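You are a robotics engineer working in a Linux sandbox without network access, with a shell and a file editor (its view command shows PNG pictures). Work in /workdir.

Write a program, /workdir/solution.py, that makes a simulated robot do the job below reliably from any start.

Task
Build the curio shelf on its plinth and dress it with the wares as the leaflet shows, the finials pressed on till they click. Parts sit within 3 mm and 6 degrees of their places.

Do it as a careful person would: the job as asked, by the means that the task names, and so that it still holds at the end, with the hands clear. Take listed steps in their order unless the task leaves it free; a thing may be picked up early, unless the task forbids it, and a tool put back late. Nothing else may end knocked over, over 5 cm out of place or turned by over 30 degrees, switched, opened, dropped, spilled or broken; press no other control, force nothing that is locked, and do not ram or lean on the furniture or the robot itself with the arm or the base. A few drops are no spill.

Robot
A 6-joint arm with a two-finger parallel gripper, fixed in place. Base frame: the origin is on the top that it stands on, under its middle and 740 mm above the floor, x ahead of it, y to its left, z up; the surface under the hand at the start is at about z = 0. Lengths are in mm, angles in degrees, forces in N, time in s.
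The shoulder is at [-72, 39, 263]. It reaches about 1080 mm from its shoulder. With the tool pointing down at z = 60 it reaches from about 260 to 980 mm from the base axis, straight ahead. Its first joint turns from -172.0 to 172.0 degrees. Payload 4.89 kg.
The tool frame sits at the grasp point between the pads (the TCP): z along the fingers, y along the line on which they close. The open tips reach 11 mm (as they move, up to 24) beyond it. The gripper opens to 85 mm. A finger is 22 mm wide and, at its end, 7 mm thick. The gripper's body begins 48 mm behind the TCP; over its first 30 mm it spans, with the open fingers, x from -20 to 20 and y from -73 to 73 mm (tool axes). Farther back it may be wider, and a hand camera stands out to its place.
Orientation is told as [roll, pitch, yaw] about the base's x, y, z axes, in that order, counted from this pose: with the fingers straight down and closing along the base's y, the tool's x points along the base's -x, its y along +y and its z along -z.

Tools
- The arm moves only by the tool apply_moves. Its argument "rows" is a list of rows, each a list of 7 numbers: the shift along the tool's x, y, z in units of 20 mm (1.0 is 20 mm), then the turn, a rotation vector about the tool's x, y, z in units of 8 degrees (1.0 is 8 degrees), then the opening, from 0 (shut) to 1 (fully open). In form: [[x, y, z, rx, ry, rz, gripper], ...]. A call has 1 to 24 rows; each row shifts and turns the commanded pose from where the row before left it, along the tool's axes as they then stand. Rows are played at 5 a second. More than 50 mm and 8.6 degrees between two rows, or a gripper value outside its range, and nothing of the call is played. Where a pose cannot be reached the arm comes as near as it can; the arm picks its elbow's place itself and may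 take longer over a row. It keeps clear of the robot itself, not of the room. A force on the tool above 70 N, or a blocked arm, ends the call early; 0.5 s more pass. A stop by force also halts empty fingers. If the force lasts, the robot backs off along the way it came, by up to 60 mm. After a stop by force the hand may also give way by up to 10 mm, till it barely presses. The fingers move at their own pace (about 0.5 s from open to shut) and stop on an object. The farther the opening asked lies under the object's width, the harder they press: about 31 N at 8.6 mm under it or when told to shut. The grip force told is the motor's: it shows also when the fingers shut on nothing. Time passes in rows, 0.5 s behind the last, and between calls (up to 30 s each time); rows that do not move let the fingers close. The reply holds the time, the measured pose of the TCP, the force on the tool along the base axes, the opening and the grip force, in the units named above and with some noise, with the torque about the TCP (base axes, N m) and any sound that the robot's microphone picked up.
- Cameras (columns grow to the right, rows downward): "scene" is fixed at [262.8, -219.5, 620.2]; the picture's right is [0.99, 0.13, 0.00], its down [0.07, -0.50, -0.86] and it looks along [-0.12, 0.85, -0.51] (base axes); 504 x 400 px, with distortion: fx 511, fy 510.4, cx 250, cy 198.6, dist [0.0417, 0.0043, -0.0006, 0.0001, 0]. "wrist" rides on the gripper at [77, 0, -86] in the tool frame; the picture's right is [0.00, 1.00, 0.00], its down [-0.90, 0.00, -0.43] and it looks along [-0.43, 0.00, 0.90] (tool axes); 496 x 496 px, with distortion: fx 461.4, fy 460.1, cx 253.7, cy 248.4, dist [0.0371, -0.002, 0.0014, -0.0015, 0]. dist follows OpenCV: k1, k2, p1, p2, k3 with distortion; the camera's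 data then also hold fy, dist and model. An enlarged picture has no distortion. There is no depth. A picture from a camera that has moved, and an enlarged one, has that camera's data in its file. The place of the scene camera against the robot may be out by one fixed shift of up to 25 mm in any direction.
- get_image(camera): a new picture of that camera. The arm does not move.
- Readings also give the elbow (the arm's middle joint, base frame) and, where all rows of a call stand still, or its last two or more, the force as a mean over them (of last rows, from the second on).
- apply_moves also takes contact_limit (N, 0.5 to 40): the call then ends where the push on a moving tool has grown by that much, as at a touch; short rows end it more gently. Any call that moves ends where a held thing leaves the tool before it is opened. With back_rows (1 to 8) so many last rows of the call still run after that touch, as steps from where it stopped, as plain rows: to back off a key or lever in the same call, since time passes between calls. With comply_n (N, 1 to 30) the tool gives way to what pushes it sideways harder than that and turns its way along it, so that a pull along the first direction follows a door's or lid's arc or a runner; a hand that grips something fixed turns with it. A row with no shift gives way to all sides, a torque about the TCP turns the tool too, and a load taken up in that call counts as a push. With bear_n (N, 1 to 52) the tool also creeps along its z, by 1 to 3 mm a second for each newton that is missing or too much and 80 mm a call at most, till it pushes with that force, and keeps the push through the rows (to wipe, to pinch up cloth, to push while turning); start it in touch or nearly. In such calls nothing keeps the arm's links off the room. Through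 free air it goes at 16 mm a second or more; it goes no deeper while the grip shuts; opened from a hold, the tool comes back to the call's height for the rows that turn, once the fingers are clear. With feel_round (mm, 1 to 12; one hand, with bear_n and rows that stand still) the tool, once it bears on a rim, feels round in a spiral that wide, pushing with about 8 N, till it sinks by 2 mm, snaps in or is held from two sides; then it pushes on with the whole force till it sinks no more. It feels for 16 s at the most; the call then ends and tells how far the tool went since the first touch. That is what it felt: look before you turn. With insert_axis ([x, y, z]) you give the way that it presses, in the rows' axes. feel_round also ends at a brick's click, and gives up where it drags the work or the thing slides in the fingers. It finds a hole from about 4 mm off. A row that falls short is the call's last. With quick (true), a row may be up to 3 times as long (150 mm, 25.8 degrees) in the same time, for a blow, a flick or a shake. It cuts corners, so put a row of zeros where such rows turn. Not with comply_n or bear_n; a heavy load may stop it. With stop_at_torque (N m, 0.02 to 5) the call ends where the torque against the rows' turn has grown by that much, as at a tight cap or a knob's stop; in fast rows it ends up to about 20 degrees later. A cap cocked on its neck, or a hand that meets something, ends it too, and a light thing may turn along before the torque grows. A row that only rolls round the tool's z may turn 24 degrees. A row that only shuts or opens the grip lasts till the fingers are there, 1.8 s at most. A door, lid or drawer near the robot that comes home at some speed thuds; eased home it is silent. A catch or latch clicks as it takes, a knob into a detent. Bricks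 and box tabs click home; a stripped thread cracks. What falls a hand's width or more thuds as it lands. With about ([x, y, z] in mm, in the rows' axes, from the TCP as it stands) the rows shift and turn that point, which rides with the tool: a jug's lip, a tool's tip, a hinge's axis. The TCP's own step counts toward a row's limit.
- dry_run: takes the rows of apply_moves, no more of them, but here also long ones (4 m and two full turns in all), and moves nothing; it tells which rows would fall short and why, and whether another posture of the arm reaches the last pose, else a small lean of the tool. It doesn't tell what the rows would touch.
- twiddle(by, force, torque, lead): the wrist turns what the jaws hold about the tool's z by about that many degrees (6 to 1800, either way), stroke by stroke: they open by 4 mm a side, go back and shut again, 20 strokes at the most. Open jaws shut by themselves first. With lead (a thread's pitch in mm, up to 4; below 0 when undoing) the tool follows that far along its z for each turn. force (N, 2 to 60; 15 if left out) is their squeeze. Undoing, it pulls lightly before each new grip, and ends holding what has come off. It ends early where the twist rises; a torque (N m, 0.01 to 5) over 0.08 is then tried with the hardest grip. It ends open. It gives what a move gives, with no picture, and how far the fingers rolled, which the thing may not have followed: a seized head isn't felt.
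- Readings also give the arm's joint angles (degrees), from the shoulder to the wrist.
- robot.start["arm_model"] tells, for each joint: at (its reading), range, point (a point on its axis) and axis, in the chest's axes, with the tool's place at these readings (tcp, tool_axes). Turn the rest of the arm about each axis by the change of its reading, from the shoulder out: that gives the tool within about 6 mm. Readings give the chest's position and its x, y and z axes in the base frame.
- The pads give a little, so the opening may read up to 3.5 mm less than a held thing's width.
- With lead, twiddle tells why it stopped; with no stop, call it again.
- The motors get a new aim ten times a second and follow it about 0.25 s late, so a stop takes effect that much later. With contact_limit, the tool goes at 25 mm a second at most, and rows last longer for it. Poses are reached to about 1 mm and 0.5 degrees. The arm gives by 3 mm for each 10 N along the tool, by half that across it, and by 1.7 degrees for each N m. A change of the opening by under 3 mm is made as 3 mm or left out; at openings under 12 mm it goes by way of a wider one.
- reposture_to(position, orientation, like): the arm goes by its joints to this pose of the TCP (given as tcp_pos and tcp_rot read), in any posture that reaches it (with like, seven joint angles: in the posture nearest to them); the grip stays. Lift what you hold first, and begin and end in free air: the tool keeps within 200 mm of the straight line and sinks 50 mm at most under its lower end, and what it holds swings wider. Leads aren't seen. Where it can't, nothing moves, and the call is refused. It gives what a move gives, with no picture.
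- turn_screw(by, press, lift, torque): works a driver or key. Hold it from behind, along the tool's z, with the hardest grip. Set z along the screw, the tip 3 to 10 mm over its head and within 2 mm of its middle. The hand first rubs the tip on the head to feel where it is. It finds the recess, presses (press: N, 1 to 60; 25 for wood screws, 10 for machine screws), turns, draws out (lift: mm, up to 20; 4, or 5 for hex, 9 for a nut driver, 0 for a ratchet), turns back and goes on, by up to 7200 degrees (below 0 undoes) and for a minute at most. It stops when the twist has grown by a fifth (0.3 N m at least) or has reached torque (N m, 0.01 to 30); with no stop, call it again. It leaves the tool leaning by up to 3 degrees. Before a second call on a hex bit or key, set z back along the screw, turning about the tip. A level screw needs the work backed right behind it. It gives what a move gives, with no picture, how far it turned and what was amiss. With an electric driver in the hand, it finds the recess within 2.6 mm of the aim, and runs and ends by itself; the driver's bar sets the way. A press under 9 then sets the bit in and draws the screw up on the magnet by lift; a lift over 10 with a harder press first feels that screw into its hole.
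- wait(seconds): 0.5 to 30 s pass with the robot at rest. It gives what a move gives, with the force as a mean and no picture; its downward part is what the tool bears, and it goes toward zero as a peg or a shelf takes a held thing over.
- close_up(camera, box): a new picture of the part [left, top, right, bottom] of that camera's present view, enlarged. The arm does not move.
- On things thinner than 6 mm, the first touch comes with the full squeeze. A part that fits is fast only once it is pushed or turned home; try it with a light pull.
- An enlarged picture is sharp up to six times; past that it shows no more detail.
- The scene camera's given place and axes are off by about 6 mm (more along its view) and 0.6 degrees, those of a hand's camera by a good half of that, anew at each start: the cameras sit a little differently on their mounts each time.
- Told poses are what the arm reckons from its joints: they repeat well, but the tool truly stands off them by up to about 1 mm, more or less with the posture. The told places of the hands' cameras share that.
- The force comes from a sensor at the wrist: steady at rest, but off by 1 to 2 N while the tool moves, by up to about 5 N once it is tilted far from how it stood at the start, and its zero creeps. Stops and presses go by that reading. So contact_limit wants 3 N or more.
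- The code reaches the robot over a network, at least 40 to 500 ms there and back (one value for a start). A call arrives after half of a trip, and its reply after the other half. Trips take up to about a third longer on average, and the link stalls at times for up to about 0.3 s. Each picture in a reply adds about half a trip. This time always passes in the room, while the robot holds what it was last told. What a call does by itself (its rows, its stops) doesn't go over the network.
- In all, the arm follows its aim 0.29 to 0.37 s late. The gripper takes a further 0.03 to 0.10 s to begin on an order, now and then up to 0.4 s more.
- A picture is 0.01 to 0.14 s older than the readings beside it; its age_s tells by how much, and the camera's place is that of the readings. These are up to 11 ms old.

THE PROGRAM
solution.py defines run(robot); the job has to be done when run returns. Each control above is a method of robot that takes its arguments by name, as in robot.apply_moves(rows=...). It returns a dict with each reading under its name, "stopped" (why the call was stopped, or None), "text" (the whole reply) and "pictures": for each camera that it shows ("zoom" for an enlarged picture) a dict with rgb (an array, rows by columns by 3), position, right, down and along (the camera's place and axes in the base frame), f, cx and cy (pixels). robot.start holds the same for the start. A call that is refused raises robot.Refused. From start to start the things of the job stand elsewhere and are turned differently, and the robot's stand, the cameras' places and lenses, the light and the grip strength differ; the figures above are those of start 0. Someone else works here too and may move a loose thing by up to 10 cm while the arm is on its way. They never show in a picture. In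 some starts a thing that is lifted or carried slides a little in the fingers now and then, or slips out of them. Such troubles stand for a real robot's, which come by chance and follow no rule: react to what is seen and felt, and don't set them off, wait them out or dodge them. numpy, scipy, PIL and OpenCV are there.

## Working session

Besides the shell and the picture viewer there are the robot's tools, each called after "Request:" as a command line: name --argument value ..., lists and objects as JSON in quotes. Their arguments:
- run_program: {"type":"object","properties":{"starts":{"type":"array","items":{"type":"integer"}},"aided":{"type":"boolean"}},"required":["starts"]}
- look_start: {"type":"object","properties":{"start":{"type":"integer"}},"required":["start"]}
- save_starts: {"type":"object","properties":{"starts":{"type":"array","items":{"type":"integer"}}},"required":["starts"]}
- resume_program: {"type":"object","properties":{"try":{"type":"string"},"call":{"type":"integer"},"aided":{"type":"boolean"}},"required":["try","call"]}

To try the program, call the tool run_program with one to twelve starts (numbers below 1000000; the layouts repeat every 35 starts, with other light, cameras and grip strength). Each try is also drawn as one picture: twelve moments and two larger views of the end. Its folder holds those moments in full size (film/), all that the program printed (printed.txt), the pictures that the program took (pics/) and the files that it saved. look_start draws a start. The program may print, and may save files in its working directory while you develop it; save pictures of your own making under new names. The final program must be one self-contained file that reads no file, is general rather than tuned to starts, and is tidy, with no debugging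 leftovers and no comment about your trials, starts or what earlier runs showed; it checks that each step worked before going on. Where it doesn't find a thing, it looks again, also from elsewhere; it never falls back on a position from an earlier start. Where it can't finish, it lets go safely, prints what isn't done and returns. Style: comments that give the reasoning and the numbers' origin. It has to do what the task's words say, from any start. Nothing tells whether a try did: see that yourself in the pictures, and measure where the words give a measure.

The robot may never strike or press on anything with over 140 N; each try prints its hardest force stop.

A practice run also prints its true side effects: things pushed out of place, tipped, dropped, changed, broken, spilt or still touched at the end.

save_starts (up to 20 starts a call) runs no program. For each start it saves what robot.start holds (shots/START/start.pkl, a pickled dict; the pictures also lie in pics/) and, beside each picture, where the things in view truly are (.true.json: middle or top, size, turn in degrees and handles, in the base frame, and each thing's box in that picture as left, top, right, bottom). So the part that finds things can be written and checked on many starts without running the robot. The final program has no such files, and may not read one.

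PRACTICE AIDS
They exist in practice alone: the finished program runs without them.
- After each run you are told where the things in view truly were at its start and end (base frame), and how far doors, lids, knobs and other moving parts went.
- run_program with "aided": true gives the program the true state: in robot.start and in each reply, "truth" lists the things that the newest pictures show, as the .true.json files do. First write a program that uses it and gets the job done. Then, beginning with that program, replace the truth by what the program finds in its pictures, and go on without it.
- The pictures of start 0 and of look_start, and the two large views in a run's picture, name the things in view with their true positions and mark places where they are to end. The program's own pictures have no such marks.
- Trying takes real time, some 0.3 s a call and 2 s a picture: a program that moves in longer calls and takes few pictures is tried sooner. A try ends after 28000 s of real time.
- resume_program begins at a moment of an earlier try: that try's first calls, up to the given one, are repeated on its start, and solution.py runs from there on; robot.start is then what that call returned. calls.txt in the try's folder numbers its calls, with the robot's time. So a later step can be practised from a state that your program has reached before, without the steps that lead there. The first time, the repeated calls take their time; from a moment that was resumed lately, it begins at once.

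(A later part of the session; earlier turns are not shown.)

Request:
run_program --starts '[114,116,120,121,122,123,124,125,126,127,128,129]' --aided true

```text
start 114: the program ran to its end; ended at 1703 s after 971 calls; force stops 0; side effects: none; picture: runs/055_start114/film.png
truly, at the start (base frame, mm): shelf plinth middle [270.0, -604.0, 11.0], turned -100.0 degrees; medium upright middle [393.0, -309.0, 48.0], turned -95.0 degrees; medium upright middle [388.0, -373.0, 48.0], turned -95.0 degrees; tallest upright middle [399.0, -245.0, 73.0], turned -95.0 degrees; short upright middle [385.0, -405.0, 38.0], turned -95.0 degrees; tall upright middle [396.0, -277.0, 63.0], turned -95.0 degrees; short upright middle [391.0, -341.0, 38.0], turned -95.0 degrees; long shelf board middle [498.0, -898.0, 5.0], turned -8.0 degrees; short shelf board middle [316.0, -951.0, 5.0], turned -166.0 degrees; top shelf board middle [407.0, -682.0, 9.0], turned -89.0 degrees; show cup middle [70.0, -482.0, 14.0], turned -6.0 degrees; show cup middle [142.0, -278.0, 14.0], turned 19.0 degrees; show cup middle [223.0, -372.0, 14.0], turned -118.0 degrees; bud vase middle [243.0, -227.0, 40.0], turned 28.0 degrees; show teapot middle [126.0, -714.0, 25.0], turned -15.0 degrees; show teapot lid middle [207.0, -823.0, 14.0], turned -118.0 degrees
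truly, at the end (base frame, mm): shelf plinth middle [272.0, -604.0, 11.0], turned -101.0 degrees; medium upright middle [294.0, -486.0, 52.0], turned 80.0 degrees; medium upright middle [272.0, -604.0, 52.0], turned -101.0 degrees; tallest upright middle [249.0, -722.0, 77.0], turned -101.0 degrees; short upright middle [264.0, -655.0, 162.0], turned -101.0 degrees; tall upright middle [288.0, -514.0, 137.0], turned -100.0 degrees; short upright middle [269.0, -628.0, 112.0], turned -100.0 degrees; long shelf board middle [281.0, -557.0, 87.0], turned -100.0 degrees; short shelf board middle [259.0, -676.0, 137.0], turned -102.0 degrees; top shelf board middle [276.0, -584.0, 191.0], turned -100.0 degrees; show cup middle [283.0, -546.0, 33.0], turned 34.0 degrees; show cup middle [281.0, -562.0, 103.0], turned -22.0 degrees; show cup middle [256.0, -691.0, 153.0], turned 39.0 degrees; bud vase middle [259.0, -667.0, 59.0], turned 88.0 degrees; show teapot middle [277.0, -578.0, 214.0], turned -100.0 degrees; show teapot lid middle [276.0, -585.0, 243.0], turned -132.0 degrees
Trying again: the left medium upright slid in the fingers.
Trying again: the tallest upright isn't where it was.
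Trying again: the tall upright isn't where it was.
The shelf is built and dressed.
calls 972 real 1414 cpu 222

start 116: the program ran to its end; ended at 1634 s after 889 calls; force stops 0; side effects: none; picture: runs/055_start116/film.png
truly, at the start (base frame, mm): shelf plinth middle [260.0, -580.0, 11.0], turned -90.0 degrees; medium upright middle [384.0, -337.0, 48.0], turned -82.0 degrees; medium upright middle [394.0, -400.0, 48.0], turned -82.0 degrees; tallest upright middle [375.0, -274.0, 73.0], turned -82.0 degrees; short upright middle [398.0, -432.0, 38.0], turned -82.0 degrees; tall upright middle [380.0, -305.0, 63.0], turned -82.0 degrees; short upright middle [389.0, -369.0, 38.0], turned -82.0 degrees; long shelf board middle [389.0, -835.0, 5.0], turned -87.0 degrees; short shelf board middle [521.0, -873.0, 5.0], turned 66.0 degrees; top shelf board middle [389.0, -603.0, 9.0], turned -91.0 degrees; show cup middle [72.0, -599.0, 14.0], turned 141.0 degrees; show cup middle [495.0, -275.0, 14.0], turned 103.0 degrees; show cup middle [140.0, -516.0, 14.0], turned -121.0 degrees; bud vase middle [276.0, -344.0, 40.0], turned -14.0 degrees; brass finial middle [300.0, -845.0, 8.0], turned 12.0 degrees; brass finial middle [327.0, -620.0, 8.0], turned -121.0 degrees
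truly, at the end (base frame, mm): shelf plinth middle [260.0, -580.0, 11.0], turned -90.0 degrees; medium upright middle [260.0, -460.0, 52.0], turned 90.0 degrees; short upright middle [261.0, -632.0, 162.0], turned -90.0 degrees; tall upright middle [260.0, -488.0, 137.0], turned -89.0 degrees; long shelf board middle [260.0, -532.0, 87.0], turned -90.0 degrees; top shelf board middle [260.0, -559.0, 191.0], turned -89.0 degrees; show teapot middle [259.0, -552.0, 214.0], turned -89.0 degrees; show teapot lid middle [260.0, -559.0, 243.0], turned -57.0 degrees; brass finial middle [259.0, -469.0, 204.0], turned 119.0 degrees; brass finial middle [261.0, -649.0, 204.0], turned 144.0 degrees; upright holder middle [387.0, -353.0, 9.0], turned -82.0 degrees
Trying again: the fingers met something on their way to the long board.
Trying again: the teapot slid in the fingers.
The shelf is built and dressed.
calls 890 real 1554 cpu 327

start 120: the program ran to its end; ended at 1280 s after 780 calls; force stops 0; side effects: none; picture: runs/055_start120/film.png
truly, at the start (base frame, mm): shelf plinth middle [528.0, -139.0, 11.0], turned -50.0 degrees; medium upright middle [368.0, 99.0, 48.0], turned -27.0 degrees; medium upright middle [425.0, 70.0, 48.0], turned -27.0 degrees; tallest upright middle [311.0, 129.0, 73.0], turned -27.0 degrees; short upright middle [453.0, 55.0, 38.0], turned -27.0 degrees; tall upright middle [339.0, 114.0, 63.0], turned -27.0 degrees; short upright middle [396.0, 85.0, 38.0], turned -27.0 degrees; long shelf board middle [770.0, -304.0, 5.0], turned -61.0 degrees; short shelf board middle [850.0, -169.0, 5.0], turned 30.0 degrees; top shelf board middle [620.0, -76.0, 9.0], turned -40.0 degrees; show cup middle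 [330.0, -158.0, 14.0], turned 15.0 degrees; show cup middle [342.0, -11.0, 14.0], turned 132.0 degrees; show cup middle [492.0, -240.0, 14.0], turned -45.0 degrees; bud vase middle [404.0, -237.0, 40.0], turned -141.0 degrees; show teapot middle [582.0, -375.0, 25.0], turned -120.0 degrees; show teapot lid middle [727.0, -473.0, 14.0], turned -111.0 degrees
truly, at the end (base frame, mm): shelf plinth middle [528.0, -139.0, 11.0], turned -50.0 degrees; medium upright middle [451.0, -46.0, 52.0], turned 130.0 degrees; medium upright middle [527.0, -139.0, 52.0], turned -50.0 degrees; tallest upright middle [604.0, -231.0, 77.0], turned -50.0 degrees; short upright middle [560.0, -178.0, 162.0], turned -51.0 degrees; tall upright middle [469.0, -67.0, 137.0], turned -50.0 degrees; short upright middle [543.0, -157.0, 112.0], turned -51.0 degrees; long shelf board middle [497.0, -101.0, 87.0], turned -50.0 degrees; short shelf board middle [574.0, -194.0, 137.0], turned -50.0 degrees; top shelf board middle [514.0, -123.0, 191.0], turned -50.0 degrees; show cup middle [489.0, -93.0, 33.0], turned 43.0 degrees; show cup middle [500.0, -104.0, 103.0], turned 101.0 degrees; show cup middle [583.0, -206.0, 153.0], turned -102.0 degrees; bud vase middle [567.0, -186.0, 59.0], turned -135.0 degrees; show teapot middle [510.0, -117.0, 214.0], turned -51.0 degrees; show teapot lid middle [515.0, -123.0, 243.0], turned -104.0 degrees
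Trying again: the blue cup isn't where it was.
Trying again: the lid doesn't seem to sit well.
The shelf is built and dressed.
calls 781 real 1214 cpu 191

start 121: the program ran to its end; ended at 1189 s after 707 calls; force stops 0; side effects: none; picture: runs/055_start121/film.png
truly, at the start (base frame, mm): shelf plinth middle [260.0, -530.0, 11.0], turned -90.0 degrees; medium upright middle [389.0, -238.0, 48.0], turned -98.0 degrees; medium upright middle [379.0, -301.0, 48.0], turned -98.0 degrees; tallest upright middle [398.0, -174.0, 73.0], turned -98.0 degrees; short upright middle [375.0, -332.0, 38.0], turned -98.0 degrees; tall upright middle [393.0, -206.0, 63.0], turned -98.0 degrees; short upright middle [384.0, -269.0, 38.0], turned -98.0 degrees; long shelf board middle [370.0, -775.0, 5.0], turned -90.0 degrees; short shelf board middle [558.0, -777.0, 5.0], turned -171.0 degrees; top shelf board middle [387.0, -551.0, 9.0], turned -93.0 degrees; show cup middle [131.0, -324.0, 14.0], turned 14.0 degrees; show cup middle [278.0, -225.0, 14.0], turned 19.0 degrees; show cup middle [136.0, -465.0, 14.0], turned 78.0 degrees; bud vase middle [235.0, -297.0, 40.0], turned 94.0 degrees; brass finial middle [404.0, -918.0, 8.0], turned 172.0 degrees; upright holder middle [386.0, -253.0, 9.0], turned -98.0 degrees
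truly, at the end (base frame, mm): shelf plinth middle [260.0, -530.0, 11.0], turned -90.0 degrees; medium upright middle [260.0, -410.0, 52.0], turned 90.0 degrees; medium upright middle [260.0, -530.0, 52.0], turned -90.0 degrees; tallest upright middle [260.0, -650.0, 77.0], turned -90.0 degrees; short upright middle [260.0, -582.0, 162.0], turned -90.0 degrees; tall upright middle [260.0, -438.0, 137.0], turned -90.0 degrees; short upright middle [260.0, -554.0, 112.0], turned -90.0 degrees; long shelf board middle [260.0, -482.0, 87.0], turned -90.0 degrees; short shelf board middle [260.0, -603.0, 137.0], turned -90.0 degrees; top shelf board middle [260.0, -510.0, 191.0], turned -90.0 degrees; show cup middle [260.0, -471.0, 33.0], turned 45.0 degrees; show cup middle [260.0, -487.0, 103.0], turned 167.0 degrees; show cup middle [260.0, -619.0, 153.0], turned 11.0 degrees; bud vase middle [260.0, -593.0, 59.0], turned 101.0 degrees; show teapot middle [261.0, -503.0, 214.0], turned -90.0 degrees; show teapot lid middle [260.0, -510.0, 243.0], turned -173.0 degrees
The shelf is built and dressed.
calls 708 real 1065 cpu 138

start 122: the program ran to its end; ended at 1434 s after 737 calls; force stops 0; side effects: none; picture: runs/055_start122/film.png
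truly, at the start (base frame, mm): shelf plinth middle [264.0, -589.0, 11.0], turned -92.0 degrees; medium upright middle [404.0, -343.0, 48.0], turned -80.0 degrees; medium upright middle [415.0, -406.0, 48.0], turned -80.0 degrees; tallest upright middle [393.0, -280.0, 73.0], turned -80.0 degrees; short upright middle [421.0, -437.0, 38.0], turned -80.0 degrees; tall upright middle [398.0, -312.0, 63.0], turned -80.0 degrees; short upright middle [410.0, -375.0, 38.0], turned -80.0 degrees; long shelf board middle [333.0, -881.0, 5.0], turned -92.0 degrees; short shelf board middle [438.0, -806.0, 5.0], turned -88.0 degrees; top shelf board middle [426.0, -600.0, 9.0], turned -84.0 degrees; show cup middle [153.0, -246.0, 14.0], turned -31.0 degrees; show cup middle [136.0, -455.0, 14.0], turned 82.0 degrees; show cup middle [273.0, -308.0, 14.0], turned 53.0 degrees; bud vase middle [15.0, -417.0, 40.0], turned 158.0 degrees; show teapot middle [114.0, -595.0, 25.0], turned 123.0 degrees; show teapot lid middle [135.0, -808.0, 14.0], turned 128.0 degrees
truly, at the end (base frame, mm): shelf plinth middle [264.0, -589.0, 11.0], turned -92.0 degrees; medium upright middle [268.0, -470.0, 52.0], turned 88.0 degrees; medium upright middle [265.0, -590.0, 52.0], turned -92.0 degrees; tallest upright middle [261.0, -709.0, 77.0], turned -91.0 degrees; short upright middle [263.0, -641.0, 162.0], turned -92.0 degrees; tall upright middle [268.0, -498.0, 137.0], turned -92.0 degrees; short upright middle [264.0, -613.0, 112.0], turned -92.0 degrees; long shelf board middle [266.0, -542.0, 87.0], turned -92.0 degrees; short shelf board middle [263.0, -662.0, 137.0], turned -92.0 degrees; top shelf board middle [266.0, -569.0, 191.0], turned -92.0 degrees; show cup middle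 [266.0, -529.0, 33.0], turned -22.0 degrees; show cup middle [266.0, -546.0, 103.0], turned -109.0 degrees; bud vase middle [262.0, -651.0, 59.0], turned -158.0 degrees; show teapot middle [266.0, -562.0, 214.0], turned -92.0 degrees; show teapot lid middle [266.0, -569.0, 243.0], turned 132.0 degrees; brass finial middle [269.0, -479.0, 204.0], turned -113.0 degrees
Trying again: the left finial isn't where it was.
The shelf is built and dressed.
calls 738 real 1262 cpu 183

start 123: the program ran to its end; ended at 1430 s after 714 calls; force stops 0; side effects: none; picture: runs/055_start123/film.png
truly, at the start (base frame, mm): shelf plinth middle [146.0, -458.0, 11.0], turned -1.0 degrees; medium upright middle [409.0, -296.0, 48.0], turned -74.0 degrees; medium upright middle [426.0, -357.0, 48.0], turned -74.0 degrees; tallest upright middle [391.0, -234.0, 73.0], turned -74.0 degrees; short upright middle [435.0, -388.0, 38.0], turned -74.0 degrees; tall upright middle [400.0, -265.0, 63.0], turned -74.0 degrees; short upright middle [417.0, -326.0, 38.0], turned -74.0 degrees; long shelf board middle [257.0, -826.0, 5.0], turned 97.0 degrees; short shelf board middle [375.0, -809.0, 5.0], turned -125.0 degrees; top shelf board middle [368.0, -563.0, 9.0], turned -90.0 degrees; show cup middle [279.0, -235.0, 14.0], turned -142.0 degrees; show cup middle [141.0, -267.0, 14.0], turned 105.0 degrees; show cup middle [126.0, -350.0, 14.0], turned -107.0 degrees; bud vase middle [291.0, -323.0, 40.0], turned 111.0 degrees; show teapot middle [80.0, -753.0, 25.0], turned -22.0 degrees; show teapot lid middle [372.0, -924.0, 14.0], turned -173.0 degrees
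truly, at the end (base frame, mm): shelf plinth middle [146.0, -458.0, 11.0], turned -1.0 degrees; medium upright middle [25.0, -455.0, 52.0], turned -1.0 degrees; medium upright middle [145.0, -458.0, 52.0], turned 179.0 degrees; tallest upright middle [265.0, -461.0, 77.0], turned -1.0 degrees; short upright middle [197.0, -460.0, 162.0], turned -1.0 degrees; tall upright middle [53.0, -455.0, 137.0], turned 178.0 degrees; short upright middle [169.0, -459.0, 112.0], turned 179.0 degrees; long shelf board middle [98.0, -457.0, 87.0], turned -1.0 degrees; short shelf board middle [218.0, -460.0, 137.0], turned -1.0 degrees; top shelf board middle [125.0, -458.0, 191.0], turned 178.0 degrees; show cup middle [233.0, -460.0, 153.0], turned -169.0 degrees; show teapot middle [80.0, -753.0, 25.0], turned -22.0 degrees; show teapot lid middle [372.0, -924.0, 14.0], turned -173.0 degrees; brass finial middle [542.0, -899.0, 7.0], turned 94.0 degrees; brass finial middle [167.0, -916.0, 8.0], turned 119.0 degrees
Stopping: the left finial is not to be seen.
Not in place: left finial, right finial, teapot, lid.
calls 715 real 2172 cpu 943

start 124: the program ran to its end; ended at 1385 s after 727 calls; force stops 0; side effects: none; picture: runs/055_start124/film.png
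truly, at the start (base frame, mm): shelf plinth middle [191.0, 588.0, 11.0], turned 46.0 degrees; medium upright middle [-76.0, 472.0, 48.0], turned 44.0 degrees; medium upright middle [-30.0, 516.0, 48.0], turned 44.0 degrees; tallest upright middle [-123.0, 428.0, 73.0], turned 44.0 degrees; short upright middle [-7.0, 538.0, 38.0], turned 44.0 degrees; tall upright middle [-100.0, 450.0, 63.0], turned 44.0 degrees; short upright middle [-53.0, 494.0, 38.0], turned 44.0 degrees; long shelf board middle [364.0, 874.0, 5.0], turned 40.0 degrees; short shelf board middle [296.0, 974.0, 5.0], turned 136.0 degrees; top shelf board middle [114.0, 669.0, 9.0], turned 38.0 degrees; show cup middle [165.0, 290.0, 14.0], turned 70.0 degrees; show cup middle [373.0, 441.0, 14.0], turned -12.0 degrees; show cup middle [26.0, 426.0, 14.0], turned 35.0 degrees; bud vase middle [-32.0, 358.0, 40.0], turned 7.0 degrees; show teapot middle [385.0, 711.0, 25.0], turned -20.0 degrees; show teapot lid middle [332.0, 608.0, 14.0], turned 26.0 degrees
truly, at the end (base frame, mm): shelf plinth middle [191.0, 588.0, 11.0], turned 46.0 degrees; medium upright middle [108.0, 500.0, 52.0], turned -134.0 degrees; medium upright middle [191.0, 588.0, 52.0], turned 47.0 degrees; tallest upright middle [274.0, 674.0, 77.0], turned 46.0 degrees; short upright middle [227.0, 624.0, 162.0], turned 46.0 degrees; tall upright middle [127.0, 521.0, 137.0], turned 46.0 degrees; short upright middle [208.0, 604.0, 112.0], turned 46.0 degrees; long shelf board middle [158.0, 553.0, 87.0], turned 46.0 degrees; short shelf board middle [242.0, 640.0, 137.0], turned 46.0 degrees; top shelf board middle [177.0, 572.0, 191.0], turned 46.0 degrees; show cup middle [150.0, 544.0, 33.0], turned 115.0 degrees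; show cup middle [160.0, 555.0, 103.0], turned 151.0 degrees; show cup middle [253.0, 651.0, 153.0], turned 17.0 degrees; bud vase middle [234.0, 631.0, 59.0], turned -25.0 degrees; show teapot middle [173.0, 568.0, 214.0], turned 46.0 degrees; show teapot lid middle [177.0, 571.0, 243.0], turned -22.0 degrees
The shelf is built and dressed.
calls 728 real 1139 cpu 148

start 125: the program ran to its end; ended at 3132 s after 1611 calls; force stops 0; side effects: none; picture: runs/055_start125/film.png
truly, at the start (base frame, mm): shelf plinth middle [256.0, 624.0, 11.0], turned 36.0 degrees; medium upright middle [-27.0, 510.0, 48.0], turned 46.0 degrees; medium upright middle [17.0, 556.0, 48.0], turned 46.0 degrees; tallest upright middle [-71.0, 464.0, 73.0], turned 46.0 degrees; short upright middle [39.0, 579.0, 38.0], turned 46.0 degrees; tall upright middle [-49.0, 487.0, 63.0], turned 46.0 degrees; short upright middle [-5.0, 533.0, 38.0], turned 46.0 degrees; long shelf board middle [322.0, 845.0, 5.0], turned 45.0 degrees; short shelf board middle [247.0, 884.0, 5.0], turned 45.0 degrees; top shelf board middle [153.0, 687.0, 9.0], turned 41.0 degrees; show cup middle [283.0, 481.0, 14.0], turned 171.0 degrees; show cup middle [-101.0, 555.0, 14.0], turned 78.0 degrees; show cup middle [225.0, 409.0, 14.0], turned -43.0 degrees; bud vase middle [79.0, 473.0, 40.0], turned -180.0 degrees; show teapot middle [436.0, 837.0, 25.0], turned -138.0 degrees; show teapot lid middle [372.0, 587.0, 14.0], turned 67.0 degrees
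truly, at the end (base frame, mm): shelf plinth middle [256.0, 624.0, 11.0], turned 36.0 degrees; medium upright middle [159.0, 554.0, 52.0], turned -144.0 degrees; medium upright middle [256.0, 624.0, 52.0], turned 36.0 degrees; tallest upright middle [353.0, 695.0, 77.0], turned 36.0 degrees; short upright middle [298.0, 655.0, 162.0], turned 36.0 degrees; tall upright middle [181.0, 571.0, 137.0], turned 36.0 degrees; short upright middle [275.0, 639.0, 112.0], turned 36.0 degrees; long shelf board middle [217.0, 597.0, 87.0], turned 36.0 degrees; short shelf board middle [315.0, 667.0, 137.0], turned 36.0 degrees; top shelf board middle [240.0, 613.0, 191.0], turned 36.0 degrees; show cup middle [208.0, 589.0, 33.0], turned -174.0 degrees; show cup middle [221.0, 599.0, 103.0], turned 172.0 degrees; show cup middle [327.0, 676.0, 153.0], turned -46.0 degrees; bud vase middle [306.0, 660.0, 59.0], turned 174.0 degrees; show teapot middle [235.0, 609.0, 214.0], turned 36.0 degrees; show teapot lid middle [240.0, 614.0, 243.0], turned 44.0 degrees
Trying again: the top board doesn't show in the fingers as it should.
Trying again: the top board doesn't go into its place.
Trying again: the top board doesn't go into its place.
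Trying again: the top board doesn't go into its place.
Trying again: the top board doesn't go into its place.
Trying again: the top board doesn't show in the fingers as it should.
Trying again: the top board doesn't go into its place.
Trying again: the top board doesn't go into its place.
Trying again: the top board isn't where it was.
Trying again: the lid doesn't seem to sit well.
The shelf is built and dressed.
calls 1612 real 2267 cpu 279

start 126: the program ran to its end; ended at 1187 s after 708 calls; force stops 0; side effects: none; picture: runs/055_start126/film.png
truly, at the start (base frame, mm): shelf plinth middle [393.0, -250.0, 11.0], turned -6.0 degrees; medium upright middle [449.0, 123.0, 48.0], turned -41.0 degrees; medium upright middle [498.0, 81.0, 48.0], turned -41.0 degrees; short upright middle [522.0, 60.0, 38.0], turned -41.0 degrees; short upright middle [474.0, 102.0, 38.0], turned -41.0 degrees; long shelf board middle [751.0, -280.0, 5.0], turned -42.0 degrees; short shelf board middle [912.0, -250.0, 5.0], turned 123.0 degrees; top shelf board middle [645.0, -56.0, 9.0], turned -48.0 degrees; show cup middle [308.0, -27.0, 14.0], turned 14.0 degrees; show cup middle [311.0, 110.0, 14.0], turned -114.0 degrees; show cup middle [609.0, -225.0, 14.0], turned 143.0 degrees; bud vase middle [476.0, -86.0, 40.0], turned -72.0 degrees; show teapot middle [671.0, -361.0, 25.0], turned -109.0 degrees; show teapot lid middle [771.0, -477.0, 14.0], turned -15.0 degrees; brass finial middle [536.0, -442.0, 8.0], turned -97.0 degrees; brass finial middle [502.0, -142.0, 8.0], turned -123.0 degrees
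truly, at the end (base frame, mm): shelf plinth middle [393.0, -250.0, 11.0], turned -6.0 degrees; medium upright middle [274.0, -239.0, 52.0], turned 174.0 degrees; medium upright middle [393.0, -251.0, 52.0], turned -6.0 degrees; tallest upright middle [512.0, -262.0, 77.0], turned -5.0 degrees; short upright middle [445.0, -257.0, 162.0], turned -6.0 degrees; tall upright middle [302.0, -242.0, 137.0], turned -6.0 degrees; short upright middle [417.0, -253.0, 112.0], turned -6.0 degrees; long shelf board middle [346.0, -246.0, 87.0], turned -6.0 degrees; short shelf board middle [466.0, -258.0, 137.0], turned -5.0 degrees; top shelf board middle [373.0, -250.0, 191.0], turned -6.0 degrees; show cup middle [350.0, -247.0, 103.0], turned -141.0 degrees; show cup middle [481.0, -260.0, 153.0], turned -3.0 degrees; bud vase middle [455.0, -257.0, 59.0], turned -78.0 degrees; show teapot middle [366.0, -249.0, 214.0], turned -6.0 degrees; show teapot lid middle [373.0, -250.0, 243.0], turned -27.0 degrees; brass finial middle [463.0, -259.0, 204.0], turned -168.0 degrees
The shelf is built and dressed.
calls 709 real 1034 cpu 134

start 127: the program ran to its end; ended at 1351 s after 739 calls; force stops 0; side effects: none; picture: runs/055_start127/film.png
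truly, at the start (base frame, mm): shelf plinth middle [249.0, -610.0, 11.0], turned -92.0 degrees; medium upright middle [386.0, -338.0, 48.0], turned -93.0 degrees; medium upright middle [384.0, -402.0, 48.0], turned -93.0 degrees; tallest upright middle [389.0, -274.0, 73.0], turned -93.0 degrees; short upright middle [382.0, -434.0, 38.0], turned -93.0 degrees; tall upright middle [388.0, -306.0, 63.0], turned -93.0 degrees; short upright middle [385.0, -370.0, 38.0], turned -93.0 degrees; long shelf board middle [327.0, -864.0, 5.0], turned -86.0 degrees; short shelf board middle [450.0, -800.0, 5.0], turned -90.0 degrees; top shelf board middle [399.0, -601.0, 9.0], turned 105.0 degrees; show cup middle [252.0, -328.0, 14.0], turned -90.0 degrees; show cup middle [56.0, -417.0, 14.0], turned 146.0 degrees; show cup middle [492.0, -288.0, 14.0], turned 62.0 degrees; bud vase middle [207.0, -417.0, 40.0], turned 82.0 degrees; show teapot middle [211.0, -896.0, 25.0], turned -127.0 degrees; show teapot lid middle [150.0, -570.0, 14.0], turned -155.0 degrees
truly, at the end (base frame, mm): shelf plinth middle [249.0, -610.0, 11.0], turned -92.0 degrees; medium upright middle [253.0, -490.0, 52.0], turned 88.0 degrees; medium upright middle [249.0, -610.0, 52.0], turned -91.0 degrees; tallest upright middle [246.0, -729.0, 77.0], turned -92.0 degrees; short upright middle [248.0, -661.0, 162.0], turned -92.0 degrees; tall upright middle [252.0, -518.0, 137.0], turned -91.0 degrees; short upright middle [249.0, -634.0, 112.0], turned -92.0 degrees; long shelf board middle [251.0, -562.0, 87.0], turned -91.0 degrees; short shelf board middle [248.0, -683.0, 137.0], turned -92.0 degrees; top shelf board middle [250.0, -590.0, 191.0], turned 88.0 degrees; show cup middle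 [251.0, -550.0, 33.0], turned -94.0 degrees; show cup middle [252.0, -566.0, 103.0], turned 134.0 degrees; show cup middle [247.0, -698.0, 153.0], turned -11.0 degrees; bud vase middle [248.0, -672.0, 59.0], turned 94.0 degrees; show teapot middle [251.0, -583.0, 214.0], turned -92.0 degrees; show teapot lid middle [251.0, -589.0, 243.0], turned 160.0 degrees
The shelf is built and dressed.
calls 740 real 1284 cpu 209

start 128: the program ran to its end; ended at 1343 s after 893 calls; force stops 0; side effects: none; picture: runs/055_start128/film.png
truly, at the start (base frame, mm): shelf plinth middle [515.0, -296.0, 11.0], turned -158.0 degrees; medium upright middle [475.0, 37.0, 48.0], turned -55.0 degrees; medium upright middle [511.0, -16.0, 48.0], turned -55.0 degrees; tallest upright middle [438.0, 90.0, 73.0], turned -55.0 degrees; short upright middle [529.0, -42.0, 38.0], turned -55.0 degrees; tall upright middle [456.0, 63.0, 63.0], turned -55.0 degrees; short upright middle [493.0, 11.0, 38.0], turned -55.0 degrees; long shelf board middle [771.0, -349.0, 5.0], turned -153.0 degrees; short shelf board middle [884.0, -247.0, 5.0], turned -45.0 degrees; top shelf board middle [705.0, -121.0, 9.0], turned -57.0 degrees; show cup middle [298.0, -234.0, 14.0], turned -135.0 degrees; show cup middle [350.0, -143.0, 14.0], turned -70.0 degrees; show cup middle [596.0, 185.0, 14.0], turned 141.0 degrees; bud vase middle [442.0, -94.0, 40.0], turned 152.0 degrees; show teapot middle [629.0, -503.0, 25.0], turned 124.0 degrees; show teapot lid middle [575.0, -426.0, 14.0], turned -5.0 degrees
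truly, at the end (base frame, mm): shelf plinth middle [515.0, -296.0, 11.0], turned -158.0 degrees; medium upright middle [626.0, -251.0, 52.0], turned -158.0 degrees; medium upright middle [515.0, -297.0, 52.0], turned 23.0 degrees; tallest upright middle [405.0, -342.0, 77.0], turned 22.0 degrees; short upright middle [468.0, -317.0, 162.0], turned 22.0 degrees; tall upright middle [601.0, -262.0, 137.0], turned 23.0 degrees; short upright middle [494.0, -306.0, 112.0], turned 22.0 degrees; long shelf board middle [560.0, -278.0, 87.0], turned -158.0 degrees; short shelf board middle [448.0, -325.0, 137.0], turned -158.0 degrees; top shelf board middle [535.0, -290.0, 191.0], turned 23.0 degrees; show cup middle [572.0, -274.0, 33.0], turned -78.0 degrees; show cup middle [557.0, -280.0, 103.0], turned -6.0 degrees; show cup middle [435.0, -330.0, 153.0], turned 145.0 degrees; bud vase middle [457.0, -319.0, 59.0], turned 32.0 degrees; show teapot middle [541.0, -288.0, 214.0], turned -156.0 degrees; show teapot lid middle [536.0, -290.0, 243.0], turned -2.0 degrees
Trying again: the left finial slipped out of the fingers.
Trying again: the lid doesn't go into its place.
The shelf is built and dressed.
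calls 894 real 1302 cpu 187

start 129: the program ran to its end; ended at 1570 s after 1039 calls; force stops 0; side effects: none; picture: runs/055_start129/film.png
truly, at the start (base frame, mm): shelf plinth middle [270.0, -488.0, 11.0], turned -83.0 degrees; medium upright middle [389.0, -195.0, 48.0], turned -87.0 degrees; medium upright middle [392.0, -259.0, 48.0], turned -87.0 degrees; tallest upright middle [386.0, -131.0, 73.0], turned -87.0 degrees; short upright middle [394.0, -291.0, 38.0], turned -87.0 degrees; tall upright middle [388.0, -163.0, 63.0], turned -87.0 degrees; short upright middle [391.0, -227.0, 38.0], turned -87.0 degrees; long shelf board middle [233.0, -811.0, 5.0], turned 141.0 degrees; short shelf board middle [466.0, -813.0, 5.0], turned -102.0 degrees; top shelf board middle [394.0, -523.0, 9.0], turned -97.0 degrees; show cup middle [294.0, -251.0, 14.0], turned 96.0 degrees; show cup middle [133.0, -232.0, 14.0], turned 81.0 degrees; show cup middle [124.0, -356.0, 14.0], turned 176.0 degrees; bud vase middle [476.0, -183.0, 40.0], turned -180.0 degrees; show teapot lid middle [109.0, -467.0, 14.0], turned -42.0 degrees; brass finial middle [198.0, -667.0, 8.0], turned -133.0 degrees
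truly, at the end (base frame, mm): shelf plinth middle [270.0, -488.0, 11.0], turned -83.0 degrees; medium upright middle [254.0, -369.0, 52.0], turned 97.0 degrees; medium upright middle [269.0, -488.0, 52.0], turned -83.0 degrees; tallest upright middle [285.0, -607.0, 77.0], turned -83.0 degrees; short upright middle [276.0, -538.0, 162.0], turned -82.0 degrees; tall upright middle [257.0, -396.0, 137.0], turned -83.0 degrees; short upright middle [272.0, -511.0, 112.0], turned -83.0 degrees; long shelf board middle [263.0, -440.0, 87.0], turned -83.0 degrees; short shelf board middle [279.0, -559.0, 137.0], turned -83.0 degrees; top shelf board middle [267.0, -467.0, 191.0], turned -83.0 degrees; show cup middle [261.0, -428.0, 33.0], turned 92.0 degrees; show cup middle [263.0, -446.0, 103.0], turned 76.0 degrees; show cup middle [281.0, -574.0, 153.0], turned -168.0 degrees; bud vase middle [277.0, -550.0, 59.0], turned 142.0 degrees; show teapot middle [265.0, -460.0, 214.0], turned -83.0 degrees; show teapot lid middle [266.0, -467.0, 243.0], turned -8.0 degrees
Trying again: the white cup isn't where it was.
Trying again: the left finial didn't click.
Trying again: the left finial didn't click.
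Trying again: the left finial isn't where it was.
The shelf is built and dressed.
calls 1040 real 1371 cpu 198
```

```bash
cd /workdir/dev; export OMP_NUM_THREADS=1; python3 ok2.py 055; python3 t61.py 055; grep -l CRASH ../runs/055*/trace.txt; grep -n -i "finial\|table" ../runs/055_start123/trace.txt | cut -c1-200 | head -50
```

```text
('medium upright', -120)     12 mean [-0.1 -0.   0. ] sd [0.6 0.9 0. ] top [1.2 1.3 1.5 1.8]
('medium upright', 0)        12 mean [-0.  -0.1  0. ] sd [0.5 0.6 0. ] top [1.  1.  1.  1.4]
('tallest upright', 120)     12 mean [-0.3  0.1  0. ] sd [0.4 1.  0. ] top [1.  1.2 1.6 2.5]
('short upright', 24)        12 mean [-0.3  0.2  0. ] sd [0.4 0.8 0. ] top [1.2 1.2 1.4 1.4]
('short upright', 52)        12 mean [-0.5  0.1  0. ] sd [0.7 0.9 0. ] top [1.6 1.6 1.6 2. ]
('tall upright', -92)        12 mean [-0.2  0.2  0. ] sd [0.6 1.  0. ] top [1.2 1.2 1.9 2.2]
('long shelf board', -48)    12 mean [0.  0.1 0. ] sd [0.5 0.6 0. ] top [1.  1.1 1.1 1.3]
('short shelf board', 73)    12 mean [-0.3  0.3  0. ] sd [0.6 0.8 0. ] top [1.4 1.5 1.5 1.7]
('top shelf board', -20)     12 mean [-0.5  0.   0. ] sd [0.6 1.  0. ] top [1.4 1.5 1.9 2.3]
('show cup', -60)            12 mean [ 0.  -0.2 -0.5] sd [0.7 1.  0. ] top [1.3 1.9 2.  2. ]
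('show cup', -44)            12 mean [ 0.4  0.4 -0.5] sd [0.9 1.1 0. ] top [1.5 1.7 2.  2.4]
('show cup', 88)             12 mean [-0.1  0.2 -0.5] sd [0.8 1.  0. ] top [1.4 1.5 1.5 2.3]
('bud vase', 62)             12 mean [ 0.1 -0.4 -0.5] sd [0.9 0.9 0. ] top [1.2 1.3 1.9 3.1]
('show teapot', -27)         11 mean [-0.2  0.1  0. ] sd [0.8 1.2 0. ] top [1.4 1.6 2.2 2.7]
('show teapot lid', -20)     11 mean [-0.5  0.2 -0.5] sd [0.9 1.3 0. ] top [1.9 2.  2.5 3.1]
('brass finial', -110)       3 mean [-0.2 -0.5  0.5] sd [0.8 0.4 0. ] top [0.9 1.  1.3]
('brass finial', 70)         3 mean [-0.7 -0.6  0.5] sd [0.6 1.2 0. ] top [0.5 1.5 2.3]
red cup    tool mean [-0.21  0.2 ] sd [0.65 0.54] tx mean [-0.63 -0.2 ] | plinth,tool bias [-0.49  0.07 -0.5   0.35] res 0.53 | placed mean [-0.04 -0.46] sd [0.49 0.47] true-placed [0.07 0.39] [0.66 0.74] lean 3
vase       tool mean [-0.06  0.39] sd [1.   0.89] tx mean [-0.95 -0.03] | plinth,tool bias [0.09 0.24 0.03 0.61] res 0.94 | placed mean [-0.01 -0.27] sd [0.71 0.28] true-placed [ 0.17 -0.17] [0.45 0.7 ] lean 5
white cup  tool mean [-0.11  0.16] sd [1.02 0.67] tx mean [ 0.19 -0.14] | plinth,tool bias [ 0.02  0.09 -0.1   0.14] res 0.86 | placed mean [ 0.65 -0.01] sd [0.64 0.51] true-placed [-0.5   0.18] [0.62 0.68] lean 8
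blue cup   tool mean [ 0.04 -0.61] sd [0.68 1.01] tx mean [-0.33 -0.01] | plinth,tool bias [ 0.15  0.04  0.09 -0.6 ] res 0.86 | placed mean [ 0.05 -0.03] sd [0.42 0.28] true-placed [0.19 0.29] [0.8 0.9] lean 1
teapot     tool mean [0.47 0.18] sd [0.75 0.95] tx mean [-0.63  0.01] | plinth,tool bias [-0.05  0.21  0.44  0.31] res 0.85 | placed mean [-0.02 -0.12] sd [0.2  0.34] true-placed [-0.25  0.18] [0.72 0.87] lean 2
lid        tool mean [-0.   -0.08] sd [1.35 1.05] tx mean [-0.82 -0.19] | plinth,tool bias [-1.83  0.67 -1.39  0.83] res 0.96 | placed mean [0.02 0.13] sd [0.32 0.32] true-placed [-0.55  0.08] [0.96 1.2 ] lean 2
1:[25] table [[-120.0, 105.0], [-120.0, -1020.0], [675.0, -1020.0], [675.0, 105.0]] [[-120.0, 0.0], [0.0, -1020.0], [675.0, 0.0], [0.0, 105.0]]
15:[69] find left finial [ 528. -917.] close [ 530.45 -921.81    7.62] 6.73 0.96 1.0 75.09
16:[72] find right finial [ 170. -921.] close [ 171.77 -925.63    7.45] 120.60 1.00 1.0 76.70
124:[225]  refit right finial [ 0.1   0.17  0.96 -0.49  0.   -0.  ] 0.90 1.0 78.56
209:[350]  refit left finial [ 0.11 -0.43  0.15  1.27  0.01  0.  ] 0.98 0.99980515 78.11
210:[350]  refit right finial [ 0.  0.  0.  0. -0.  0.] 0.00 0.00 0.00
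230:[387]  refit left finial [ 0.07 -0.25  0.06 -0.28  0.   -0.  ] 0.99 1.0 74.35
232:[387] == slide left finial [ 530.15 -921.16    7.44] [ 493.18 -941.16   27.53] [27.44 35.67  0.  ] [-37.  62. -32.]
233:[390]  refit left finial [-0.56  0.2  -0.14 -0.9   0.   -0.  ] 0.99 0.9974541 75.87
234:[402] near left finial [ 533.99 -902.83    7.44] 3
248:[406] close left finial [ 542.38 -898.4     3.64] 1
249:[464] near left finial [ 538.67 -893.89    7.48] 3
263:[468] close left finial [ 542.85 -898.72    3.41] 1
264:[481] near left finial [279.56 102.92   7.5 ] 4
278:[492] near left finial [231.79   9.74   7.5 ] 3
292:[504] close left finial [270.46 142.89  15.98] 4
307:[516] close left finial [354.16 160.21  13.12] 4
322:[527] near left finial [ 533.99 -902.83    7.44] 3
336:[531] close left finial [ 540.19 -896.18   11.87] 1
337:[589] near left finial [ 539.08 -894.16    7.49] 3
351:[593] close left finial [ 540.3  -896.28   11.16] 1
352:[606] near left finial [345.68  18.48   7.5 ] 4
366:[618] near left finial [286.49  97.96  11.5 ] 4
```

View /workdir/runs/055_start123/film.png

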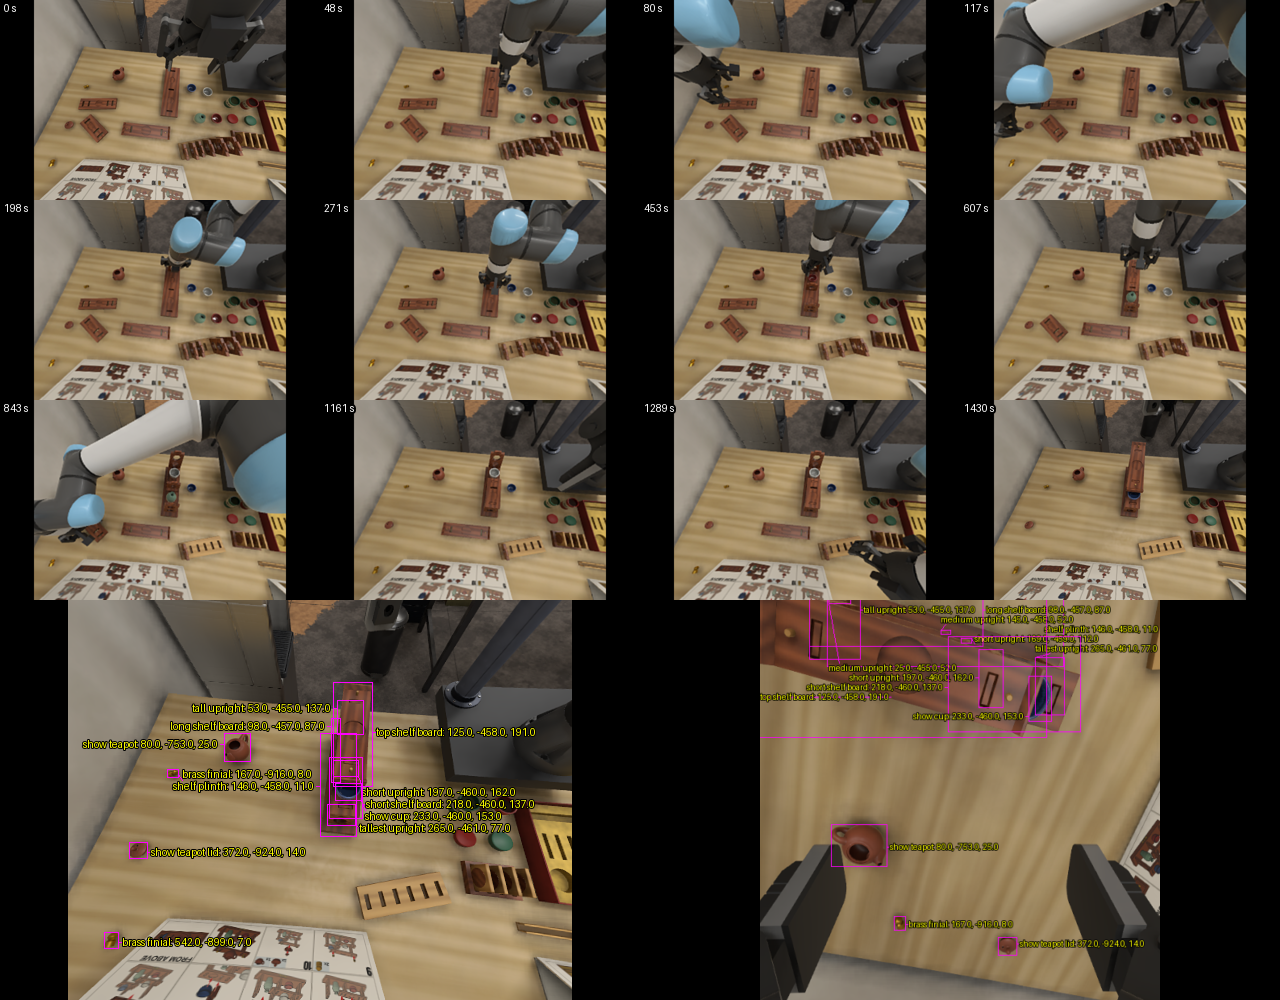

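```bash
cd /workdir/dev; sed -n 228,250p ../runs/055_start123/trace.txt | cut -c1-200; echo; grep -n "== top board" ../runs/055_start125/trace.txt | cut -c1-200; awk '/== top board/{f=1} f' ../runs/055_start125/trace.txt | grep -v "anyhow\|check" | head -70 | cut -c1-170
```

```text
[384]  shelf [-0.41 -0.12  0.03 -0.   -0.    0.01] 0.83 1.0 176.53
[384]  placed [-0.21 -0.05 -0.25  0.18  0.32 -0.14] 0.94 0.9734292 736.27
[387]  refit left finial [ 0.07 -0.25  0.06 -0.28  0.   -0.  ] 0.99 1.0 74.35
[387]  refit lid [-0.48 -0.14  0.03  0.01 -0.   -0.01] 0.90 1.0 160.59
[387] == slide left finial [ 530.15 -921.16    7.44] [ 493.18 -941.16   27.53] [27.44 35.67  0.  ] [-37.  62. -32.]
[390]  refit left finial [-0.56  0.2  -0.14 -0.9   0.   -0.  ] 0.99 0.9974541 75.87
[402] near left finial [ 533.99 -902.83    7.44] 3
[402]   check plinth 0.00 0.00 0.00 0.00
[402]   anyhow [ 542.38 -898.4     3.64] [-0.29  0.95 -0.08] 0.99 1.0 147.75 True
[402]   anyhow [ 544.13 -897.44    7.08] [-0.4  -0.89 -0.22] 0.64 0.99638116 222.63 True
[402]   anyhow [ 540.3  -896.43   11.33] [-0.26 -0.03  0.96] 0.75 0.98797506 152.17 True
[402]   anyhow [ 539.22 -896.13   12.64] [0.23 0.11 0.97] 0.72 0.97506267 150.31 True
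[402]   anyhow [  343.83 -1054.64    29.79] [-0.37  0.87 -0.32] 0.00 0.00 0.00 False
[402]   anyhow [  345.6  -1046.97    28.92] [0.19 0.56 0.81] 0.00 0.00 0.00 False
[402]   anyhow [  340.95 -1073.47    26.16] [-0.22  0.41 -0.88] 0.00 0.00 0.00 False
[402]   anyhow [  336.44 -1059.11    18.64] [-0.64 -0.67 -0.37] 0.00 0.00 0.00 False
[402]   anyhow [  341.88 -1057.91    21.98] [0.26 0.47 0.84] 0.00 0.00 0.00 False
[402]   anyhow [  337.38 -1075.06    19.43] [-0.8   0.58 -0.14] 0.00 0.00 0.00 False
[402]   anyhow [ 537.8  -898.7    12.69] [ 0.09 -0.01  1.  ] 0.74 0.96995 150.80 True
[402]   anyhow [  343.83 -1054.64    29.79] [0. 0. 1.] 0.00 0.00 0.00 False
[406] close left finial [ 542.38 -898.4     3.64] 1
[464] near left finial [ 538.67 -893.89    7.48] 3
[464]   check plinth 0.00 0.00 0.00 0.00

301:[456] == top board put_home [161.41 683.35  -0.09] [239.85 612.82 181.4 ] [11. 85. 26.] [11. 85. 24.]
316:[478] == top board put_home [253.47 361.59   0.02] [239.85 612.82 181.4 ] [-0. 90. 13.] [-0. 90. 26.]
427:[615] == top board put_home [252.8  362.1   -0.02] [240.65 612.96 181.47] [24. 86.  9.] [22. 81. 20.]
530:[753] == top board put_home [252.73 362.22  -0.1 ] [241.01 612.63 181.49] [-23.  97.  16.] [-21. 102.  27.]
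634:[893] == top board put_home [255.68 362.85   0.06] [241.69 613.25 181.94] [-0. 90. 12.] [-0. 90. 25.]
729:[1023] == top board put_home [252.26 362.03   0.03] [241.62 613.15 182.  ] [12. 87. 12.] [11. 85. 24.]
744:[1044] == top board put_home [251.87 361.12  -0.33] [241.62 613.15 182.  ] [-0. 90. 12.] [-0. 90. 25.]
836:[1174] == top board put_home [251.47 361.91  -0.07] [241.88 612.88 182.32] [-12.  93.  13.] [-11.  95.  25.]
938:[1307] == top board put_home [252.33 360.89   0.  ] [241.75 612.67 182.26] [-12.  93.  16.] [-11.  96.  29.]
960:[1335] == top board put_home [292.27 384.37   0.  ] [241.75 612.67 182.26] [12. 88. 10.] [11. 85. 23.]
[456] == top board put_home [161.41 683.35  -0.09] [239.85 612.82 181.4 ] [11. 85. 26.] [11. 85. 24.]
[459]  refit top board [-0.56  0.27  0.16  0.   -0.    0.06] 0.47 0.6825128 680.93
[462]  refit top board [-0.53 -0.13  0.1  -0.    0.   -0.09] 0.38 0.59145325 445.54
[462]  at grip [-0.4   0.03  0.41  0.15 -0.1  -0.06]
[463]  gap 58.00 58 [-0.24 -0.72  1.24]
[465]  held [ 0.09  0.19 -0.01  0.05  0.02 -0.09] 0.28 0.5960394 383.39
[465] TROUBLE the top board doesn't show in the fingers as it should 
[467]  held [-0.21  0.21  0.02  0.03  0.03 -0.09] 0.27 0.6003938 383.30
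[471]  held [-0.3   0.18 -0.02  0.02  0.02 -0.1 ] 0.27 0.6013649 383.27
[472] stop stopped in row 16: the force on the tool changed by as much as was asked; the commanded po [249.34 360.09  22.21] [ 0.3 -0.4  1.1] 58.00
[472]  aside [ 0.   -0.37 -0.07 -0.15 -0.03  0.06] [ 0.3 -0.4  1.1]
[475]  refit top board [-0.47  0.69  0.02 -0.    0.03 -0.13] 0.49 0.69616455 683.29
[478]  refit top board [-0.34  0.42  0.   -0.03  0.01  0.08] 0.48 0.6637961 1109.52
[478]  refit left finial [ 0.05  0.18 -0.1  -0.41  0.    0.  ] 0.82 0.9999949 106.75
[478] == top board put_home [253.47 361.59   0.02] [239.85 612.82 181.4 ] [-0. 90. 13.] [-0. 90. 26.]
[481]  refit top board [-1.28 -0.47  0.01  0.    0.07 -0.09] 0.45 0.7843805 654.69
[484]  refit top board [ 0.04 -0.12  0.01  0.01 -0.01 -0.04] 0.44 0.7619212 428.50
[484]  at grip [-0.88 -0.29  0.97 -0.17  0.06  0.22]
[485]  gap 58.00 58 [-0.14 -1.18  2.1 ]
[487]  held [-9.05  0.4  -0.41  0.09  0.02  0.04] 0.42 0.77076983 368.80
[490]  held [-0.05 -0.    0.    0.01  0.12  0.05] 0.42 0.8219317 364.02
[490]  shelf [ 0.7  -0.15  0.06  0.    0.01  0.57] 0.92 0.9934171 376.79
[492]  held [ 0.04  0.02 -0.05 -0.02 -0.09 -0.04] 0.45 0.95624816 366.67
[492]  shelf [ 0.  0.  0. -0. -0.  0.] 0.00 0.00 0.00
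[492]  miss [ 0.28  0.38 17.05 -0.02  0.3  -0.12]
[494]  held [-0.79 -0.    0.07 -0.04  0.11  0.  ] 0.46 0.9711568 361.11
[494]  shelf [ 0.  0.  0. -0. -0.  0.] 0.00 0.00 0.00
[494]  miss [-1.02 -0.33  0.12 -0.01  0.21  0.2 ]
[496]  held [-0.07  0.   -0.04 -0.   -0.01 -0.  ] 0.44 0.9683182 363.00
[496]  shelf [ 0.  0.  0. -0. -0.  0.] 0.00 0.00 0.00
[496]  miss [-1.09 -0.33  0.08 -0.02  0.21  0.2 ]
[498]  held [ 0.89  0.   -0.03 -0.05 -0.16 -0.01] 0.49 0.95717907 363.90
[498]  shelf [ 0.  0.  0. -0. -0.  0.] 0.00 0.00 0.00
[498]  miss [ 0.67  0.33  0.21 -0.05  0.02  0.19]
[504]   feel 8.54 [ 0.19 -0.36 -8.54] [-0.03 -0.6  -2.76]
[505]   feel 8.24 [-0.11 -0.46 -8.24] [ 0.01 -0.49 -3.63]
[506]   feel 8.24 [-0.11 -0.46 -8.24] [-0.02 -0.49 -3.7 ]
[507]   feel 8.24 [-0.11 -0.46 -8.24] [-0.07 -0.43 -3.68]
[508]   feel 8.24 [-0.11 -0.46 -8.24] [-0.09 -0.44 -3.68]
[509]   feel 8.24 [-0.11 -0.46 -8.24] [-0.17 -0.44 -3.71]
[510]  down 8.24 [-0.11 -0.46 -8.24 -0.1  -0.43 -0.17] [ 0.4  -0.26  3.72] 10
[512]  held [-0.04  0.   -0.   -0.01  0.02 -0.01] 0.42 0.9608614 368.54
[512]  shelf [ 0.  0.  0. -0. -0.  0.] 0.00 0.00 0.00
[512]  miss [ 0.15  0.37  4.53 -0.07  0.06  0.19]
[514]  held [-0.04 -0.    0.   -0.02  0.03 -0.  ] 0.48 0.96807975 365.94
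[514]  shelf [ 0.  0.  0. -0. -0.  0.] 0.00 0.00 0.00
[514]  miss [-0.39 -0.3   0.18 -0.07 -0.01 -0.33]
[519]   feel 9.23 [-0.16 -0.83 -9.23] [ 0.01  0.3  -1.17]
[520]   feel 8.83 [-0.17 -0.47 -8.83] [ 0.04  0.1  -3.53]
[521]   feel 8.83 [-0.17 -0.47 -8.83] [ 0.32  0.25 -4.19]
[522]   feel 8.83 [-0.17 -0.47 -8.83] [ 0.24  0.34 -4.16]
[523]   feel 8.83 [-0.17 -0.47 -8.83] [ 0.2   0.46 -4.19]
[524]   feel 8.83 [-0.17 -0.47 -8.83] [ 0.2   0.44 -4.14]
[525]  down 8.83 [-0.17 -0.47 -8.73  0.18 -0.19  0.34] [-0.41  0.24  4.15] 9
[527]  held [-0.04  0.    0.01  0.01  0.05 -0.  ] 0.48 0.9637568 368.62
[527]  shelf [ 0.  0.  0. -0. -0.  0.] 0.00 0.00 0.00
[527]  miss [-0.51  0.26  6.11  0.29 -0.15 -0.31]
[529]  held [ 0.03 -0.    0.01 -0.   -0.    0.01] 0.42 0.96708524 363.97
[529]  shelf [ 0.  0.  0. -0. -0.  0.] 0.00 0.00 0.00
[529]  miss [-0.28  0.34 -0.13 -0.09  0.09  0.19]
[534]   feel 8.75 [ 0.08  0.04 -8.75] [-0.11 -0.31 -2.02]
[535]   feel 8.45 [-0.26  0.17 -8.45] [ 0.35 -0.33 -3.35]
[536]   feel 8.35 [-0.2   0.09 -8.35] [ 0.6  -0.51 -3.82]
[537]   feel 8.35 [-0.26  0.17 -8.35] [ 0.58 -0.54 -3.85]
[538]   feel 8.35 [-0.26  0.17 -8.35] [ 0.56 -0.54 -3.82]
[539]   feel 8.25 [ 0.23 -0.34 -8.25] [ 0.54  0.16 -3.77]
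[540]  down 8.25 [ 0.51 -0.38 -8.25  0.19 -0.54 -0.16] [-0.41 -0.57  3.77] 9
[542]  held [ 0.03  0.   -0.01 -0.01  0.07 -0.  ] 0.51 0.9506818 368.85
[542]  shelf [ 0.  0.  0. -0. -0.  0.] 0.00 0.00 0.00
[542]  miss [3.14 0.46 5.46 0.28 0.14 0.18]
```

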